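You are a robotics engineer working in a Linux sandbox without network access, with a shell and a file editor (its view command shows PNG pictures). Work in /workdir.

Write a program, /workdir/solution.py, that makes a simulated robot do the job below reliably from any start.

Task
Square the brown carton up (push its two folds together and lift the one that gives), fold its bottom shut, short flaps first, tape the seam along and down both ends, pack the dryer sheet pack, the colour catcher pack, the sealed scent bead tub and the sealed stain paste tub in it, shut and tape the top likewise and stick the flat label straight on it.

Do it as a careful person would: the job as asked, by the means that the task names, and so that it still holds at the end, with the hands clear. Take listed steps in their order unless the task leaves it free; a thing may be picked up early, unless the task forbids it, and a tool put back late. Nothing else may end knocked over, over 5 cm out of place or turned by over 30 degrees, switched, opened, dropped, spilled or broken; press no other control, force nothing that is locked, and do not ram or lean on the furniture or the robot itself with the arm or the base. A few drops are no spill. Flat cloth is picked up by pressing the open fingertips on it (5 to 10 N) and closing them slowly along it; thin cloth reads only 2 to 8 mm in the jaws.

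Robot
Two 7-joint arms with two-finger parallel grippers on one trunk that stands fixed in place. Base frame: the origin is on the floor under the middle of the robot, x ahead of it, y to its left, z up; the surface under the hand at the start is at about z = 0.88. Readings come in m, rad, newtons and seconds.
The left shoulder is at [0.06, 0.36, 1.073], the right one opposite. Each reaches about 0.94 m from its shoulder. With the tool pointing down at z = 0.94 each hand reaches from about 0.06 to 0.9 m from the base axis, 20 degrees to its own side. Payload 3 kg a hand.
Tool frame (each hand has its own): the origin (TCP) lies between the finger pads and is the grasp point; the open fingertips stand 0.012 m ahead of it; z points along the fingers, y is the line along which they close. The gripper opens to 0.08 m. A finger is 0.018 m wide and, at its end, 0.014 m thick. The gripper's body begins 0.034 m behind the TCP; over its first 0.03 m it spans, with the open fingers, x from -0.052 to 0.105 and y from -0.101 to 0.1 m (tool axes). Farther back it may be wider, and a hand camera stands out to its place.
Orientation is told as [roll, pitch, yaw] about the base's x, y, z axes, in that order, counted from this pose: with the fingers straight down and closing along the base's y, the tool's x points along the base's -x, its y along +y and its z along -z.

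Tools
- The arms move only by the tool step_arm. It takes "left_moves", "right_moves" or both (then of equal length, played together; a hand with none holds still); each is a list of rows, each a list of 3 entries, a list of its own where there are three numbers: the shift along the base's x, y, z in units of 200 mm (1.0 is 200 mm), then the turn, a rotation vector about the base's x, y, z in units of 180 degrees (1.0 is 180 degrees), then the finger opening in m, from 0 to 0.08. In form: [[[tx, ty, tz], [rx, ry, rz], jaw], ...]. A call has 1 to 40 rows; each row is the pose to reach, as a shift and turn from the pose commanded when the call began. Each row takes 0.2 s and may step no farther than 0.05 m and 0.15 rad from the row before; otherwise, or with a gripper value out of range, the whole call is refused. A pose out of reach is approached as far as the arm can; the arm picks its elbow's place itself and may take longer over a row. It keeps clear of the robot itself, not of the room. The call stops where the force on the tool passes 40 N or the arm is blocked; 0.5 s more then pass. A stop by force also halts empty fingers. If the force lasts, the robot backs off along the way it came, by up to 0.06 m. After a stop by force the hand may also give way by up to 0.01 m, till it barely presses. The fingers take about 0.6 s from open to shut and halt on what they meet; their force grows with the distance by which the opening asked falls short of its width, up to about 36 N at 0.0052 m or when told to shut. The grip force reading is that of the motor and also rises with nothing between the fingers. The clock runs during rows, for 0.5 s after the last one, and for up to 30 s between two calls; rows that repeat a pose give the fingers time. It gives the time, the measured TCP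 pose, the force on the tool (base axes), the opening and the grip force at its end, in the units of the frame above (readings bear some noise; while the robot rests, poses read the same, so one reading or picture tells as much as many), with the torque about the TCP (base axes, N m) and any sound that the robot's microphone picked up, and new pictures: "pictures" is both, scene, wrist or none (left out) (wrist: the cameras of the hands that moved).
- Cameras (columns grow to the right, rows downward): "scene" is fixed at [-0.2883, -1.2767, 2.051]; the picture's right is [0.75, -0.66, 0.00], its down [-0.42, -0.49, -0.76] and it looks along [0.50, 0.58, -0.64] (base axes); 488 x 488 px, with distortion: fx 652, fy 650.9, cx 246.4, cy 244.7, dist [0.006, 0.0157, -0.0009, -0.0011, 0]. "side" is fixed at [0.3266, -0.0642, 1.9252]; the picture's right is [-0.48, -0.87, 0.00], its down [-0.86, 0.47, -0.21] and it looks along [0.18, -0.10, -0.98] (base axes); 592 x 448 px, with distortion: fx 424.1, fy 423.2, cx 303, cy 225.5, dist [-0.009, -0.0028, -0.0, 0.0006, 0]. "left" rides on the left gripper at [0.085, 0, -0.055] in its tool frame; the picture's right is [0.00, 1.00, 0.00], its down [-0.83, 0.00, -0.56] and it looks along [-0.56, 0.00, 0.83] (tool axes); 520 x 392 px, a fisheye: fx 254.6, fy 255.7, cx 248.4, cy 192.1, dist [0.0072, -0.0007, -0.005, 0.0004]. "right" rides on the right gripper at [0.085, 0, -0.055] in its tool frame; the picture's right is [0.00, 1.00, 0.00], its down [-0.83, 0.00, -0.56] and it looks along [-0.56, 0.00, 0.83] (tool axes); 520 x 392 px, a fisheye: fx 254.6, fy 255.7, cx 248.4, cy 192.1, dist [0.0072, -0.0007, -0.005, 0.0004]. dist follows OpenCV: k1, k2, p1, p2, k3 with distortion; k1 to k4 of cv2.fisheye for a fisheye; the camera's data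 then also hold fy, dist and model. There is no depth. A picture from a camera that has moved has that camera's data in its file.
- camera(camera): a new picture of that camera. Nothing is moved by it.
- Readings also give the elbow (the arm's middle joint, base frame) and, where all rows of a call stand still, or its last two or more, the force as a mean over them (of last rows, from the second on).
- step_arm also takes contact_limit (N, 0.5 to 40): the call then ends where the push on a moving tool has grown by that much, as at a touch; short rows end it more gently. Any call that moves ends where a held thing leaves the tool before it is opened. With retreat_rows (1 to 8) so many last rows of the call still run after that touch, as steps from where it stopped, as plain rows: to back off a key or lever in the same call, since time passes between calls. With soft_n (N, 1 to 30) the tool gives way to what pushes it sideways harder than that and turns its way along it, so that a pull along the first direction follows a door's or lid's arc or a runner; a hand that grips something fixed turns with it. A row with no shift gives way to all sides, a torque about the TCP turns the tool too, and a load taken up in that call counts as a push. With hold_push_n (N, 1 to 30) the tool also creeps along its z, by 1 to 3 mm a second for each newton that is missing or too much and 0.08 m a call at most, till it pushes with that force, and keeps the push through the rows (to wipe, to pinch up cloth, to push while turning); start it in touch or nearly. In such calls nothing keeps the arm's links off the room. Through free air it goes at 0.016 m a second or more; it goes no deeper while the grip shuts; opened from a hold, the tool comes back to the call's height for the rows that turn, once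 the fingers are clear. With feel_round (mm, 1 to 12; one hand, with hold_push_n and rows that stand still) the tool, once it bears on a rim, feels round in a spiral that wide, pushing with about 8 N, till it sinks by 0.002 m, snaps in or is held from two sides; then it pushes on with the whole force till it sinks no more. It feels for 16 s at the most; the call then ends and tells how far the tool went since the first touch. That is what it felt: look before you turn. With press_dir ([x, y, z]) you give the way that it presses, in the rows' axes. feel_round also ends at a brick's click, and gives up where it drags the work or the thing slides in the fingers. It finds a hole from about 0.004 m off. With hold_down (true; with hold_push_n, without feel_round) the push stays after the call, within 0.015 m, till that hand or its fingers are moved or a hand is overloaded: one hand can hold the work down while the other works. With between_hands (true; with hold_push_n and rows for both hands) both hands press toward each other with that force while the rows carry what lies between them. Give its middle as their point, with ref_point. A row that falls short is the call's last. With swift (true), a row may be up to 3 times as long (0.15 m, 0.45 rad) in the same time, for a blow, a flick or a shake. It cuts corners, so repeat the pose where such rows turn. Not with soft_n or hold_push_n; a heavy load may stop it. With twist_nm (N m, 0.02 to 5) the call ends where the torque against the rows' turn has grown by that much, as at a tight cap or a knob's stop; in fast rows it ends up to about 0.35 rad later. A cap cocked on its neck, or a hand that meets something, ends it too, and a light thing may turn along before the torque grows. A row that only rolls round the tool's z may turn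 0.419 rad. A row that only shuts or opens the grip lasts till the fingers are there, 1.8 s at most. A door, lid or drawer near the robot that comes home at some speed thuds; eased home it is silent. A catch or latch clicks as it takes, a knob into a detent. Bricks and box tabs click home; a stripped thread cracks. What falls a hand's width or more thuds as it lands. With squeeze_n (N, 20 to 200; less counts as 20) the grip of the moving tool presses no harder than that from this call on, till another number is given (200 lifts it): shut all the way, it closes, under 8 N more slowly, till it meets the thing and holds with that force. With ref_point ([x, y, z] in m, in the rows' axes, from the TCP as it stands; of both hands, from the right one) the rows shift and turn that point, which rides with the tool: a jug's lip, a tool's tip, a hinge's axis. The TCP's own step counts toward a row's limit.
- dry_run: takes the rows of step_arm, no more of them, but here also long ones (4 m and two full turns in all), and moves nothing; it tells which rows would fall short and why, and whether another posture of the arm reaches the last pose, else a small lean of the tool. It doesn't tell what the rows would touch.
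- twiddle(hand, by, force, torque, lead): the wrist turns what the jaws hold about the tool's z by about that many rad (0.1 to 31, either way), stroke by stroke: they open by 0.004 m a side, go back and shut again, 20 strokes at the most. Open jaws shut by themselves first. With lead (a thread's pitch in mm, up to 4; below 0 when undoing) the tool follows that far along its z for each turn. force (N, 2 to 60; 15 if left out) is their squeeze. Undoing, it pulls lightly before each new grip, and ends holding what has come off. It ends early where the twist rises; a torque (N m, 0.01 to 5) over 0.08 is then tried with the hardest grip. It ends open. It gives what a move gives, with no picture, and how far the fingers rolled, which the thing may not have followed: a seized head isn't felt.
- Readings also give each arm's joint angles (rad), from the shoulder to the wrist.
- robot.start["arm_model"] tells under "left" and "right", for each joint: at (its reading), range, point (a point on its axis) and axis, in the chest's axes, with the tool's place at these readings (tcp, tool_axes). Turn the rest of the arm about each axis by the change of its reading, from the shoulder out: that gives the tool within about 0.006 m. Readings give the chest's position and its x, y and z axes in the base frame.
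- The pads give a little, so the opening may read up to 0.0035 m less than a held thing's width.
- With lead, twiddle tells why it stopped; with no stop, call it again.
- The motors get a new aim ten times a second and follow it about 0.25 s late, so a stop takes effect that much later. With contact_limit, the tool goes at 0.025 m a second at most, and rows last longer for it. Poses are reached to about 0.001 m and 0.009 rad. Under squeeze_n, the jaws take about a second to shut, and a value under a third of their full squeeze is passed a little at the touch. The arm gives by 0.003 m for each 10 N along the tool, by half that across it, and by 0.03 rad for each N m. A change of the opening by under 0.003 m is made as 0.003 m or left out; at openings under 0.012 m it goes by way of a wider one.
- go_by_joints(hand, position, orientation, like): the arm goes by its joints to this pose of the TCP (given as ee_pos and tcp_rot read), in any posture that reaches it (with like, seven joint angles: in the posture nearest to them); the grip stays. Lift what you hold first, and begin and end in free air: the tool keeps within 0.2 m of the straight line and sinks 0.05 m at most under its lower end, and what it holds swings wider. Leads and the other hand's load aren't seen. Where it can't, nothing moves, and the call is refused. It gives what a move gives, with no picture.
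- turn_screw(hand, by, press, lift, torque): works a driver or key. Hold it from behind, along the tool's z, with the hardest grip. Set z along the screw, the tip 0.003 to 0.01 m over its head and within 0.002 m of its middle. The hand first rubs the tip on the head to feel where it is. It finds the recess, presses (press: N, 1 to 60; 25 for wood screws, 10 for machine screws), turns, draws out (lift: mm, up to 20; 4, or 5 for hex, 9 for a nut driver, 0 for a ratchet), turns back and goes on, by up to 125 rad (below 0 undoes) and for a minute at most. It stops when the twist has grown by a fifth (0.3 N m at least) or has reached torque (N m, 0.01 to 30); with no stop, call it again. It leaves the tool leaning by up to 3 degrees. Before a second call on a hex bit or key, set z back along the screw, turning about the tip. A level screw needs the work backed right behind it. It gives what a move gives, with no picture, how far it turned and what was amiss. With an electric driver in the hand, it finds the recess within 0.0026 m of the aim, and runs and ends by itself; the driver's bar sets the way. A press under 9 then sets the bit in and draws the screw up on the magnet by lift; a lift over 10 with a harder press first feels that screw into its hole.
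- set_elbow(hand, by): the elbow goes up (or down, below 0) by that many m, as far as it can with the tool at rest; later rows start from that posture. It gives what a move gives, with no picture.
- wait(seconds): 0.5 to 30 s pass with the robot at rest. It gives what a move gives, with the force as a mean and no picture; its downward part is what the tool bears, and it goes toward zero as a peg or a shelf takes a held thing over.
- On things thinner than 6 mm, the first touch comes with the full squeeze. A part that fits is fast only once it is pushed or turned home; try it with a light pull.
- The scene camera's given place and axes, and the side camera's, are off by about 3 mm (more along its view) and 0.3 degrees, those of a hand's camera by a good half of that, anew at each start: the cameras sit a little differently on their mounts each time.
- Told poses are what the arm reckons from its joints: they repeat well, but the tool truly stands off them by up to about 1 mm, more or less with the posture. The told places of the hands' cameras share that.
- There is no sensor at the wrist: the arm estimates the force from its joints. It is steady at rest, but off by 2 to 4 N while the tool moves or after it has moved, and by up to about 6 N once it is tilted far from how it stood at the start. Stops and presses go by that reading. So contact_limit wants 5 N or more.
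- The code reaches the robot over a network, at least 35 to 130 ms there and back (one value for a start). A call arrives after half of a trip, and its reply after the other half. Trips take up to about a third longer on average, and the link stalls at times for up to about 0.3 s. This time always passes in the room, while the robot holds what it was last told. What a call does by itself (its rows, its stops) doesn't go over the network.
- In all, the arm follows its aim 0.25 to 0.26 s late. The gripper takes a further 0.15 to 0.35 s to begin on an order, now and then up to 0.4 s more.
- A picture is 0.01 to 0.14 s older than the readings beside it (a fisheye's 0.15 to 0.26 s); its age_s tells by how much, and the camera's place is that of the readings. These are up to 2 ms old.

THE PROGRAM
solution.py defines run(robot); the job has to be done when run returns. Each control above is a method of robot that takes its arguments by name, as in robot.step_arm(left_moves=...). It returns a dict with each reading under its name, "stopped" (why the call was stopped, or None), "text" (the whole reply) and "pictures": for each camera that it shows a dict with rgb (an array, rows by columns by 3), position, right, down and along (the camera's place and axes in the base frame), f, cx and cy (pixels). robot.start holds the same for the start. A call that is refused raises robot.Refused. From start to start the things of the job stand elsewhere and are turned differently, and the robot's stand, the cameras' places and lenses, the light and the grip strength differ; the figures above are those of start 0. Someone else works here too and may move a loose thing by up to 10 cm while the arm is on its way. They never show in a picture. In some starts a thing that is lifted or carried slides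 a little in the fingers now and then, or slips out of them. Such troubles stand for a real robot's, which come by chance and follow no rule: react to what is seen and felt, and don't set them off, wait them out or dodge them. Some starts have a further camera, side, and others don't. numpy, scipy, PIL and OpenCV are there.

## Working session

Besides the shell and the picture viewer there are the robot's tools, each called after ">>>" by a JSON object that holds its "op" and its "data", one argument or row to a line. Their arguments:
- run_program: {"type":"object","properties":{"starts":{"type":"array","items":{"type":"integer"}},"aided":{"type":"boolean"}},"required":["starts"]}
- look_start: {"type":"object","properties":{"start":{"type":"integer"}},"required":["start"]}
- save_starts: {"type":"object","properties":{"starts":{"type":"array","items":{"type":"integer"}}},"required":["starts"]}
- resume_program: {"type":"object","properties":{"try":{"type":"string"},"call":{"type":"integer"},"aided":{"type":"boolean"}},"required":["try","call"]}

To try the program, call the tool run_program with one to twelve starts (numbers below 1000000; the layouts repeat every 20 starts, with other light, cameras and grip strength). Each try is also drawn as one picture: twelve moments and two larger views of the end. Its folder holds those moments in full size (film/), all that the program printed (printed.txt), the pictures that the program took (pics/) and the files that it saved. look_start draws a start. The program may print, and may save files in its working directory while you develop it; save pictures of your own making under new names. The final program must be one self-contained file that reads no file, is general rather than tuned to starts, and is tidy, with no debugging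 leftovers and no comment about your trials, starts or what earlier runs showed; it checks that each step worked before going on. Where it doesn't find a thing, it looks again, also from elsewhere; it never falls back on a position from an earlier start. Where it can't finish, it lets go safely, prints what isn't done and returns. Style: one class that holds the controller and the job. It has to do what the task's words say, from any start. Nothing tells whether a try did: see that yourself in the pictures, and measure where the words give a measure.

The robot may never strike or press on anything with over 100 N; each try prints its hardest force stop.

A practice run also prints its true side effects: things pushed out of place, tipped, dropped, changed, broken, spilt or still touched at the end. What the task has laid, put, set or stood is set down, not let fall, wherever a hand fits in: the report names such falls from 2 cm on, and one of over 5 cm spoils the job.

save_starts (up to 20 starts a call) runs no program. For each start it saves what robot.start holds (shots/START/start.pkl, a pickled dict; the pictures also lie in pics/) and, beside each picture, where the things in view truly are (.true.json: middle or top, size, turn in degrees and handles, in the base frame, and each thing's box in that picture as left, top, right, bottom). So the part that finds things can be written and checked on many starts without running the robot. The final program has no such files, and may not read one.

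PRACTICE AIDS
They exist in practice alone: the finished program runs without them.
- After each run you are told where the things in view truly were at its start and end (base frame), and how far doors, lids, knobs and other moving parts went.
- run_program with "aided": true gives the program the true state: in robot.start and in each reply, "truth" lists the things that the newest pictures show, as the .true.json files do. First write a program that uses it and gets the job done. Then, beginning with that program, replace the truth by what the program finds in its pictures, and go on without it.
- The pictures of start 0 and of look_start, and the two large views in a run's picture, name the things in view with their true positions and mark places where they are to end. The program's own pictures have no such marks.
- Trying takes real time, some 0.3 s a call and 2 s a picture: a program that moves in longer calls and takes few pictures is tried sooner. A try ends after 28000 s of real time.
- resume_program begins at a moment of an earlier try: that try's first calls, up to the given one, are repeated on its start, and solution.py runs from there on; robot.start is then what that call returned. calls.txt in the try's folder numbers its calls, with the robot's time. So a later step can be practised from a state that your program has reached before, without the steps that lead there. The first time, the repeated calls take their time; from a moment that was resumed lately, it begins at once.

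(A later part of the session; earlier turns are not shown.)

```bash
cd /workdir; ls; ls dev; wc -l dev/job.py; sed -n 1,520p dev/job.py
```

```text
ak.py
dev
ed.py
fv.py
kin.py
mk.py
mock.py
mont.py
ortho.py
pics
runs
shots
showtruth.py
slips.py
solution.py
start0
tsum.py
v
walls.py
base.py
e1.py
e10.py
e2.py
e3.py
e4.py
e5.py
e6.py
e7.py
e8.py
e9.py
harness.py
harness_064.py
job.py
job_056.py
job_063.py
job_064.py
job_070.py
job_071.py
ly.py
lydata.py
mockfind.py
s_tip.py
vision.py
1010 dev/job.py
"""Squares a flat carton up, shuts and tapes its bottom, packs it, shuts and tapes its top and labels it.

Things are found by fitting their outlines to the colours that the two hand cameras see.
Lengths are in metres and angles in degrees. A pose is (position, tool axes, jaw opening).
"""
import cv2
import numpy as np
from scipy.spatial.transform import Rotation as Rot

X, Y, Z = np.eye(3)
DOWN = np.diag([-1.0, 1.0, -1.0])
SIDE = {"left": 1.0, "right": -1.0}
BOTH = tuple(SIDE)

# A place and a posture for each arm in which all its joints have room.
HOME = {"left": ((0.48, 0.12, 1.26), (-1.05, -0.78, 0.84, 2.24, 1.57, 1.9, 1.3)),
        "right": ((0.48, -0.56, 1.26), (-0.3, 0.1, -0.55, 1.64, 0.88, 2.2, 0.92))}

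# The points of the hand that bear on the card, in tool axes.
TIP_EDGE = np.array([-0.009, 0.0, 0.012])
HEEL = np.array([-0.052, 0.0, -0.055])

TABLE, BOARD_TOP, FEEDER_TOP, GUN_LEVEL = 0.88, 0.892, 0.967, 0.921
BOARD, FEEDER, LABEL = (0.34, 0.22), (0.118, 0.12), (0.114, 0.091)
LABEL_ACROSS = 0.043    # from the seam to the middle of the label

# The carton's frame lies amid its walls, with y along the seam. Flaps are listed as far, left, near, right,
# each with its angle inward from upright.
LENGTH, WIDTH, HEIGHT, CARD, FLAP, SHORT_HINGE = 0.21, 0.185, 0.091, 0.0035, 0.094, 0.041
FLAPS = {"spread": (0, -74, 0, -74), "open": (0, 0, 0, 0), "half folded": (10, 55, 20, 55),
         "ajar": (50, 85, 50, 85), "shut": (90, 90, 90, 90)}

# The tape gun's frame lies at the place where its handle is held, with x toward the roller.
ROLLER = np.array([0.186, -0.034, 0.0])
HANDLE = 0.022

GOODS = {"stain paste tub": (0.053, 0.053, 0.04), "scent bead tub": (0.049, 0.049, 0.048),
         "colour catcher pack": (0.032, 0.07, 0.046), "dryer sheet pack": (0.036, 0.075, 0.05)}
SLOTS = dict(zip(GOODS, ((-0.037, -0.036), (-0.037, 0.038), (0.036, -0.03), (0.036, 0.03))))

# Hue, hue tolerance and least saturation, in the plane of log(red / green) and log(green / blue).
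COLOURS = {"card": (58, 24, 0.245), "tape": (62, 16, 0.66), "red": (0, 22, 0.45),
           **dict(zip(GOODS, ((148, 25, 0.17), (-64, 25, 0.25), (48, 16, 0.62), (180, 16, 0.3))))}
GOOD_MATCH = 0.42


def vec(*values):
    return np.array(values, float)


def unit(v):
    return v / np.linalg.norm(v)


def cos(degrees):
    return np.cos(np.radians(degrees))


def sin(degrees):
    return np.sin(np.radians(degrees))


def turn(axis, degrees):
    return Rot.from_rotvec(axis * np.radians(degrees)).as_matrix()


def tool(z, x):
    """Tool axes with the fingers along z and the camera toward x."""
    z = unit(z)
    x = unit(x - z * np.dot(x, z))
    return np.column_stack([x, np.cross(z, x), z])


def rectangle(middle, yaw, size):
    return middle + np.array([[1, -1], [1, 1], [-1, 1], [-1, -1]]) * size[:2] / 2 @ turn(Z, yaw).T[:2]


def disc(middle, diameter):
    angles = np.arange(0, 360, 15)
    return middle + diameter / 2 * np.column_stack([cos(angles), sin(angles), 0 * angles])


def strip(start, end, half):
    return np.array([start - half, start + half, end + half, end - half])


def skirt(top, height):
    ahead = np.roll(top, -1, 0)
    return np.stack([top, ahead, ahead - height * Z, top - height * Z], 1)


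def block(middle, yaw, size):
    """The faces of a box, given by the middle of its top."""
    top = rectangle(middle, yaw, size)
    return np.array([top, top - size[2] * Z, *skirt(top, size[2])])


def carton_faces(shear, below, flaps):
    """The carton in its own frame, reaching `below` under its walls; the last four faces are the flaps."""
    walls, leaves = list(block(SHORT_HINGE * Z, 0, (WIDTH, LENGTH, SHORT_HINGE + HEIGHT / 2 + below))), []
    for out, angle in zip((X, Y, -X, -Y), flaps):
        depth, span, top = (WIDTH, LENGTH, HEIGHT / 2) if out[0] else (LENGTH, WIDTH, SHORT_HINGE)
        hinge, side = (depth + CARD) / 2 * out + top * Z, np.cross(Z, out)
        walls.append(strip(hinge, hinge - (top + HEIGHT / 2 + below) * Z, span / 2 * side) + CARD / 2 * out)
        edge = hinge + FLAP * (cos(angle) * Z - sin(angle) * out)
        leaves.append(strip(hinge, edge, (span / 2 - 0.002) * side) + CARD / 2 * abs(sin(angle)) * Z)
    return np.array(walls + leaves) @ np.array([[cos(shear), sin(shear), 0], Y, Z])


def hand_boxes(jaw):
    """Fingertips, knuckles, body, heel and camera in tool axes: the middle of each one's front, and its size."""
    fingers = [(vec(0, side * (jaw + size[1]) / 2, front), size) for side in (1, -1)
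               for front, size in ((0.012, (0.018, 0.014, 0.022)), (-0.01, (0.024, 0.027, 0.024)))]
    return fingers + [(vec(0, 0, -0.034), (0.06, 0.204, 0.06)), (vec(-0.026, 0, -0.034), (0.052, 0.042, 0.04)),
                      (vec(0.055, 0, -0.047), (0.1, 0.044, 0.04))]


def around(place, reach, step, yaws=(0,)):
    offsets = np.arange(-reach, reach + step / 2, step)
    return [place] + [place + vec(x, y, yaw) for x in offsets for y in offsets for yaw in yaws]


def outlines(faces):
    faces = np.asarray(faces)[:, :, None]
    steps = np.linspace(0, 1, 10, endpoint=False)[:, None]
    return (faces + steps * (np.roll(faces, -1, 1) - faces)).reshape(len(faces), -1, 3)


def project(view, points):
    x, y, z = ((points - view["position"]) @ view[axis] for axis in ("right", "down", "along"))
    radius = np.hypot(x, y) + 1e-12
    angle = np.minimum(np.arctan2(radius, z), 1.5)
    scale = angle * np.polyval([*view["dist"][::-1], 1], angle ** 2) / radius
    return np.stack([view["f"] * scale * x + view["cx"], view["fy"] * scale * y + view["cy"]], -1)


def paint(view, layers):
    """Draws layers of (weight, faces), each over those before it."""
    canvas = np.zeros(view["rgb"].shape[:2], np.float32)
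    for weight, faces in layers:
        for outline in np.round(16 * project(view, outlines(faces))).astype(np.int32):
            cv2.fillPoly(canvas, [outline], weight, shift=4)
    return canvas


def chroma(rgb):
    return -np.diff(np.log(rgb + 2.0), axis=-1)


def colour_cast(rgb):
    """The tint that the grey and white things of a picture share."""
    pixels = cv2.blur(rgb, (5, 5))[::4, ::4].reshape(-1, 3)
    tints, cast = chroma(pixels[(pixels.min(1) > 40) & (pixels.max(1) < 240)]), np.zeros(2)
    for reach in (0.3, 0.15, 0.1, 0.1, 0.1):
        cast = np.median(tints[np.linalg.norm(tints - cast, axis=1) < reach], 0)
    return cast


def evidence(view, colour):
    """For each pixel, from 1 (it has that colour) through 0 (hidden or too dark to tell) to -1."""
    if colour.startswith("not "):
        return -evidence(view, colour[4:])
    if " or " in colour:
        return np.max([evidence(view, part) for part in colour.split(" or ")], 0)
    smooth = cv2.GaussianBlur(view["rgb"].astype(np.float32), (0, 0), 0.6)
    light = smooth.max(2)
    if colour == "dark":
        seen = np.clip((1 - light / (cv2.GaussianBlur(light, (0, 0), 9) + 1)) / 0.2, -1, 1)
    elif colour == "print":
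        shade = np.log(cv2.GaussianBlur(smooth.mean(2), (0, 0), 0.6) + 40)
        detail = cv2.GaussianBlur(np.minimum(np.abs(shade - cv2.GaussianBlur(shade, (0, 0), 1.5)), 0.03), (0, 0), 2)
        seen = np.clip((detail - 2 * np.percentile(detail[view["clear"]], 30)) / 0.002, -1, 1)
    else:
        hue, spread, least = COLOURS[colour]
        tints = chroma(smooth) - view["cast"]
        along, across = tints @ vec(cos(hue), sin(hue)), tints @ vec(-sin(hue), cos(hue))
        margin = np.minimum(along - least, along * sin(spread) / cos(spread) - np.abs(across))
        seen = np.clip(margin / 0.05, -1, 1) * np.clip((light - 12) / 20, 0, 1)
    return (cv2.GaussianBlur(seen, (0, 0), 1.5) * view["clear"]).astype(np.float32)


def fit(views, colour, shape, guesses, steps):
    """Finds the values with which shape(*values) covers the colour best, and how well its outline matches."""
    maps = [(view, evidence(view, colour)) for view in views]

    def score(values):
        layers = shape(*values)
        return sum(np.vdot(paint(view, layers), seen) for view, seen in maps)

    best = vec(*max(guesses, key=score))
    top = score(best)
    moves = np.diag(steps)[np.nonzero(steps)]
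    moves = np.vstack([moves, moves[0] + moves[1], moves[0] - moves[1]])
    for scale in 0.5 ** np.arange(6):
        before = None
        while top != before:
            before = top
            for move in scale * np.vstack([moves, -moves]):
                tried = score(best + move)
                if tried > top:
                    best, top = best + move, tried
    inside, outside, band = [], [], np.ones((13, 13), np.uint8)
    for view, seen in maps:
        drawn = (paint(view, shape(*best)) == 1).astype(np.uint8)
        inside.extend(seen[(drawn > cv2.erode(drawn, band)) & (seen != 0)])
        outside.extend(seen[(drawn < cv2.dilate(drawn, band)) & (seen != 0)])
    return best, (sum(inside) / (len(inside) + 30) - sum(outside) / (len(outside) + 30)) / 2


class Packer:
    """The controller and the job. A step that goes wrong raises RuntimeError."""

    GUN_HOLD = turn(Y, -16.5) @ DOWN

    def __init__(self, robot):
        self.robot = robot
        self.now = robot.start
        self.aim = {hand: self.measured(hand) for hand in BOTH}
        self.jaw = {hand: 0.08 for hand in BOTH}
        self.cast, self.mount = {}, {}
        self.places = {}                            # x, y and yaw of each thing as last seen
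        self.lying = dict.fromkeys(GOODS, False)
        self.spot = vec(0.5, -0.22, TABLE + 0.06)   # the work place; until it is known, where to look first
        self.centre, self.yaw, self.shear, self.flaps, self.below = None, 0.0, 0.0, FLAPS["open"], FLAP
        self.way_back = None                        # the hand that carries a thing, and the poses that put it back

    # ---- moving

    def measured(self, hand):
        return (vec(*self.now[hand + "_ee_pos"]),
                Rot.from_euler("xyz", self.now[hand + "_tcp_rot"]).as_matrix() @ DOWN)

    def play(self, rows, **options):
        """Plays rows of poses. Returns False at a touch that contact_limit asked for; any other stop raises."""
        for first in range(0, len(next(iter(rows.values()))), 40):
            part = {hand: path[first:first + 40] for hand, path in rows.items()}
            moves = {}
            for hand, path in part.items():
                p0, R0 = self.aim[hand]
                moves[hand + "_moves"] = [[((p - p0) / 0.2).tolist(),
                                           (Rot.from_matrix(R @ R0.T).as_rotvec() / np.pi).tolist(), float(jaw)]
                                          for p, R, jaw in path]
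            self.now = self.robot.step_arm(**moves, **options)
            short, stopped = "out of reach" in self.now["text"], self.now["stopped"]
            for hand, path in part.items():
                p, R, self.jaw[hand] = path[-1]
                self.aim[hand] = self.measured(hand) if short or stopped or "hold_push_n" in options else (p, R)
            if stopped and "contact_limit" in options:
                return False
            if stopped:
                raise RuntimeError(stopped)
            if short and any(np.linalg.norm(path[-1][0] - self.aim[hand][0]) > 0.02 for hand, path in part.items()):
                raise RuntimeError("a pose is out of reach")
        return True

    def go(self, left=None, right=None, speed=0.2, spin=0.65, hold=0, **options):
        """Moves each hand straight to a pose or through a list of them; what a pose leaves out stays as it is."""
        ways = {}
        for hand, way in zip(BOTH, (left, right)):
            if way is not None:
                ways[hand] = [(*self.aim[hand], self.jaw[hand])]
                for pose in [way] if isinstance(way, tuple) else way:
                    pose += (None,) * (3 - len(pose))
                    ways[hand].append(tuple(old if new is None else new for new, old in zip(pose, ways[hand][-1])))
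        rows = {hand: [] for hand in ways}
        for k in range(1, max(map(len, ways.values()))):
            legs = {hand: (way[min(k - 1, len(way) - 1)], way[min(k, len(way) - 1)]) for hand, way in ways.items()}
            turns = {hand: Rot.from_matrix(b[1] @ a[1].T).as_rotvec() for hand, (a, b) in legs.items()}
            seconds = max(max(np.linalg.norm(b[0] - a[0]) / speed, np.linalg.norm(turns[hand]) / spin)
                          for hand, (a, b) in legs.items())
            count = max(1, int(np.ceil(seconds / 0.2 - 1e-6)))
            for hand, (a, b) in legs.items():
                rows[hand] += [(a[0] + t * (b[0] - a[0]), Rot.from_rotvec(t * turns[hand]).as_matrix() @ a[1], b[2])
                               for t in np.arange(1, count + 1) / count]
        return self.play({hand: path + path[-1:] * hold for hand, path in rows.items()}, **options)

    def move(self, hand, *poses, **options):
        return self.go(**{hand: list(poses)}, **options)

    def both(self, pairs, **options):
        return self.go(*map(list, zip(*pairs)), **options)

    def swing(self, hand, p, R, like):
        self.now = self.robot.go_by_joints(hand=hand, position=p.tolist(), like=list(like),
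                                           orientation=Rot.from_matrix(R @ DOWN.T).as_euler("xyz").tolist())
        self.aim[hand] = self.measured(hand)
        if self.now["stopped"]:
            raise RuntimeError(self.now["stopped"])

    def rest_pose(self, hand):
        """Clear of the work place, with the camera on it."""
        s = SIDE[hand]
        return self.spot + vec(-0.02, s * 0.26, 0.32), turn(X, s * 28) @ tool(-s * Y, Z), 0.08

    def stand_back(self):
        self.go(*map(self.rest_pose, BOTH))

    def relax(self):
        """Stands back by way of the home postures, so that the joints do not drift toward their limits."""
        for hand, (place, joints) in HOME.items():
            self.swing(hand, vec(*place), self.rest_pose(hand)[1], joints)
        self.stand_back()

    # ---- looking

    def picture(self, hand):
        """A picture from that hand's camera, taken since the last move."""
        pictures = self.now.setdefault("pictures", {})
        if hand not in pictures:
            pictures.update(self.robot.camera(camera=hand)["pictures"])
        return pictures[hand]

    def calibrate(self, hand):
        """Measures a camera's colour cast and, by where it sees the finger pads, how it sits on its mount."""
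        picture = self.picture(hand)
        (p, R), sight = self.measured(hand), turn(Y, -55)
        middle = self.now[hand + "_gripper_width"] / 2 + 0.0048
        pads = np.vstack([block(vec(0, side * middle, 0.011), 0, (0.016, 0.0097, 0.0162)) for side in (1, -1)])
        shift, match = fit([dict(picture, clear=1)], "dark", lambda *by: [(1, p + (pads - sight @ by) @ R.T)],
                           around(np.zeros(3), 0.002, 0.002), (0.002, 0.002, 0.004))
        self.mount[hand] = sight @ shift if match > 0.35 and np.linalg.norm(shift) < 0.01 else np.zeros(3)
        self.cast[hand] = colour_cast(picture["rgb"])

    def look(self, hands, screens=()):
        """New views; what lies behind the camera's own hand or behind a screen counts as hidden."""
        views = []
        for hand in hands:
            p, R = self.measured(hand)
            view = dict(self.picture(hand), cast=self.cast[hand])
            view["position"] = view["position"] + R @ self.mount[hand]
            own = [block(middle, 0, size) for middle, size in hand_boxes(self.now[hand + "_gripper_width"])[:-1]]
            hidden = paint(view, [(1, p + np.vstack(own) @ R.T)] + [(1, [screen]) for screen in screens])
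            views.append(dict(view, clear=cv2.dilate(hidden, np.ones((7, 7))) == 0))
        return views

    def seek(self, name, hands, sighted):
        """Calls sighted() from where the hands are and then from elsewhere, until it says yes."""
        for shift in (None, vec(-0.03, 0, 0.06), vec(0, 0.05, 0.03), vec(0, -0.1, 0)):
            if shift is not None:
                self.go(**{hand: (self.aim[hand][0] + shift,) for hand in hands})
            if sighted():
                return
        raise RuntimeError(f"the {name} is not to be seen")

    def sight(self, name, views, reach=0.12):
        """Finds a thing within reach of its last place and notes where it is. Returns the match, or 0 if unseen."""
        colour, step, yaws = {"flat carton": ("card", 0.06, (0,)), "tape gun": ("red", 0.02, (0, -20, 20)),
                              "label": ("not dark", 0.008, (0,))}.get(name, (name, 0.02, (0, -45, 45, 90)))
        is_round = name in GOODS and self.size(name)[0] == self.size(name)[1]
        place, match = fit(views, colour + " or print" if self.lying.get(name) else colour,
                           lambda *at: self.layers(name, *at),
                           around(self.places[name], reach, step, (0,) if is_round else yaws),
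                           (step / 3, step / 3, 0 if is_round else 5))
        if match < GOOD_MATCH:
            return 0.0
        self.places[name] = vec(*place[:2], (place[2] + 90) % 180 - 90)
        return match

    def find(self, name, *hands, reach=0.12):
        self.seek(name, hands, lambda: self.sight(name, self.look(hands, self.obstacles(name)), reach))
        return self.frame(name, *self.places[name])

    def size(self, name):
        return GOODS[name][::-1] if self.lying[name] else GOODS[name]

    def frame(self, name, x, y, yaw):
        """The origin and axes of a thing at that place; the origin of goods is the middle of their top."""
        levels = {"flat carton": TABLE, "tape gun": GUN_LEVEL, "label": FEEDER_TOP}
        return vec(x, y, levels.get(name) or self.floor(x, y) + self.size(name)[2]), turn(Z, yaw)

    def layers(self, name, x, y, yaw):
        origin, axes = self.frame(name, x, y, yaw)
        if name == "flat carton":
            return [(1, [rectangle(origin + 2.5 * CARD * Z, yaw, (HEIGHT + 2 * FLAP - CARD, LENGTH + WIDTH - CARD))])]
        if name == "tape gun":
            return [(1, block(origin + axes @ vec(-0.042, 0, 0.0145), yaw, (0.128, 0.02, 0.0225))),
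                    (1, [disc(origin + axes @ vec(0.082, 0.0265, 0.0245), 0.0705)])]
        if name == "label":
            return [(1, [rectangle(origin, yaw, LABEL)]), (0, [rectangle(origin, yaw, vec(*LABEL) - 0.02)])]
        width, length, height = GOODS[name]
        top = disc(origin, width) if width == length else rectangle(origin, yaw, (width, length))
        if self.lying[name]:
            sides = (skirt(top, height) - origin + height / 2 * Z) @ turn(axes[:, 1], 90).T
            return [(1, origin - width / 2 * Z + sides)]
        return [(0.5, skirt(top, height)), (1, [top])]

    def sight_carton(self, states, hands):
        """Finds the standing carton; says whether its flaps are in one of those states."""
        def shape(x, y, yaw, shear, *flaps):
            return [(1, vec(x, y, level) + carton_faces(shear, self.below, flaps) @ turn(Z, yaw).T)]

        level = TABLE + self.below + HEIGHT / 2
        places = around(vec(*self.centre[:2], self.yaw), 0.04 * (len(hands) - 1), 0.04, (0, -20, 20))
        values, match = fit(self.look(hands), "card", shape,
                            [(*place, 0, *FLAPS[state]) for place in places for state in states],
                            (0.008, 0.008, 4) + ((0,) * 5 if states == ("shut",) else (2, 4, 4, 4, 4)))
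        flaps = np.minimum(values[4:], 90)
        if match < 0.5 or not any(np.all(np.abs(flaps - FLAPS[state]) < (25, 45, 25, 45)) for state in states):
            return False
        self.centre, (self.yaw, self.shear), self.flaps = vec(*values[:2], level), values[2:4], flaps
        return True

    def find_carton(self, *states):
        self.seek(" or ".join(states) + " carton", BOTH, lambda: self.sight_carton(states, BOTH))

    def sight_lying(self):
        """Finds the carton on its side; says whether it is square."""
        def shape(x, y, yaw, shear):
            faces = carton_faces(shear, FLAP, FLAPS["open"]) @ (turn(Z, yaw) @ turn(Y, -90)).T
            return [(1, vec(x, y, TABLE + CARD + WIDTH / 2 * cos(shear)) + faces)]

        guesses = [(*place, 0) for place in around(vec(*self.spot[:2], 0), 0.1, 0.05)]
        (x, y, yaw, shear), match = fit(self.look(BOTH), "card", shape, guesses, (0.008, 0.008, 4, 4))
        self.centre = vec(x, y, TABLE + CARD + WIDTH / 2)
        return match > 0.5 and abs(shear) < 20 and abs(yaw) < 20

    # ---- picking and putting back

    def pick(self, hand, name, grasp, stages, squeeze):
        """Closes in on a thing stage by stage, seeing at each that it is still there, and grips it.

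        A grasp is the tool's place and axes in the thing's frame, and the width between the fingers.
        Returns the pose of the grip.
        """
        (offset, R, width), aimed = grasp, self.places[name]

        def pose(back):
            origin, axes = self.frame(name, *aimed)
            return origin + axes @ (offset - back * R[:, 2]), axes @ R, min(0.08, width + 0.022)

        for back in stages:
            self.move(hand, pose(back), speed=0.12)
            seen = self.sight(name, self.look([hand], self.obstacles(name)))
            if not seen or np.any(np.abs(self.places[name] - aimed) > (0.008, 0.008, 8)):
                raise RuntimeError(f"the {name} has moved")
            if back == stages[0]:
                aimed = self.places[name]
        grip = pose(0)
        self.move(hand, grip, hold=1, contact_limit=9)
        if np.linalg.norm(self.measured(hand)[0] - grip[0]) > 0.005:
            raise RuntimeError(f"the fingers do not get round the {name}")
        self.move(hand, (None, None, 0.0), hold=2, squeeze_n=squeeze)
        if abs(self.now[hand + "_gripper_width"] - width + 0.001) > 0.004:
            raise RuntimeError(f"the {name} is not in the grip")
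        self.way_back = hand, [(grip[0] + 0.2 * Z, grip[1]), grip]
        return grip

    def put_back(self):
        hand, (*way, (p, R, jaw)) = self.way_back
        self.move(hand, *way, (p + 0.02 * Z, R))
        self.move(hand, (p,), speed=0.025, hold=1)
        self.move(hand, (None, None, jaw), hold=1)
        self.way_back = None
        self.move(hand, (p + 0.2 * Z,))

    # ---- squaring the carton up

    def survey(self):
        """Finds the work place, which is the free stretch of the table beside the label feeder."""
        self.stand_back()
        self.places["flat carton"] = vec(*self.spot[:2], 0)
        middle, _ = self.find("flat carton", *BOTH, reach=0.24)
        self.go(left=(middle + vec(-0.03, 0.36, 0.27), DOWN))
        self.places["label"] = vec(middle[0] + 0.12, middle[1] + 0.36, 0)
        label, _ = self.find("label", "left")
        self.spot = vec(label[0] - 0.14, label[1] - 0.34, TABLE)

    def drag_flat(self):
        """Drags the flat carton until its folds point at the two hands. Returns its middle."""
        goal = self.spot - 0.025 * X
        for _ in range(4):
            self.go((self.spot + vec(-0.05, 0.23, 0.28), DOWN, 0.08), (self.spot + vec(-0.05, -0.15, 0.28), DOWN, 0.08))
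            middle, axes = self.find("flat carton", *BOTH)
            if np.linalg.norm(middle - goal) < 0.008 and abs(self.places["flat carton"][2]) < 1.5:
                return middle
            self.go(right=[(middle + 0.15 * Z, axes @ DOWN), (middle + 0.04 * Z,)])
            self.go(right=(middle + 0.01 * Z,), contact_limit=8)
            self.go(right=(vec(*goal[:2], self.aim["right"][0][2]), DOWN), speed=0.05, spin=0.3, hold_push_n=8)
            self.go(right=(goal + 0.1 * Z,))
            self.aim["right"] = self.measured("right")
        raise RuntimeError("the flat carton does not come to the work place")

    @staticmethod
    def raised_fold(corner, angle):
        """The right fold, with the left one at `corner` and the walls opened by `angle`."""
        return corner + vec(0, -LENGTH - WIDTH * cos(angle), CARD + WIDTH * sin(angle))

    @staticmethod
    def stop_pose(corner, angle):
        """The left hand as a stop for the left fold, leaning away as the wall rises."""
        tilt = np.interp(angle, (36, 50, 60), (-8, 20, 24))
        R = turn(X, -tilt) @ tool(-Z, Y)
        height = 0.002 + 0.012 * cos(tilt) + 0.009 * abs(sin(tilt))

        def wall(z):
            return CARD * sin(angle) - max(0.0, z - CARD * (1 + cos(angle))) * cos(angle) / sin(angle)

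        stop = max(wall(height + p[2]) - p[1] for p in (R @ TIP_EDGE, R @ vec(-0.009, 0, 0.007), R @ HEEL))
        return corner + vec(0, stop, height), R, 0.05

    def push_pose(self, corner, angle):
        """The right hand's upright fingers pushing the right fold and lifting it."""
        R = turn(X, -2) @ tool(-Z, Y)
        edge = self.raised_fold(corner, angle) - CARD * vec(0, sin(angle), cos(angle))
        return edge - np.interp(angle, (14, 36), (0.0045, 0.008)) * Z - R @ vec(0.009, 0, 0.012), R, 0.05

    def fork_pose(self, corner, angle):
        """The right hand's open jaws astride the right fold."""
        pitch = np.interp(angle, (10, 60, 90), (74, 72, 68))
        R = turn(X, 90 - pitch) @ DOWN
        held = min(angle, 90)
        below = 0.05 * cos(pitch) - CARD * (1 + cos(held))
        inward = 0.05 * sin(pitch) - CARD * sin(held) + below * cos(max(held, pitch)) / sin(max(held, pitch))
        hover = np.interp(angle, (30, 75, 95), (0.002, 0.001, -0.005))
        jaw = np.interp(angle, (90, 130), (0.05, 0.08))
        return self.raised_fold(corner, angle) + vec(0, inward, CARD + hover) - R @ vec(0, jaw / 2, 0.012), R, jaw

    def square_up(self):
        """Pushes the folds together and lifts the right one, on past square, so that the card springs back to it."""
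        fold = self.drag_flat() + (LENGTH + WIDTH) / 2 * Y
```

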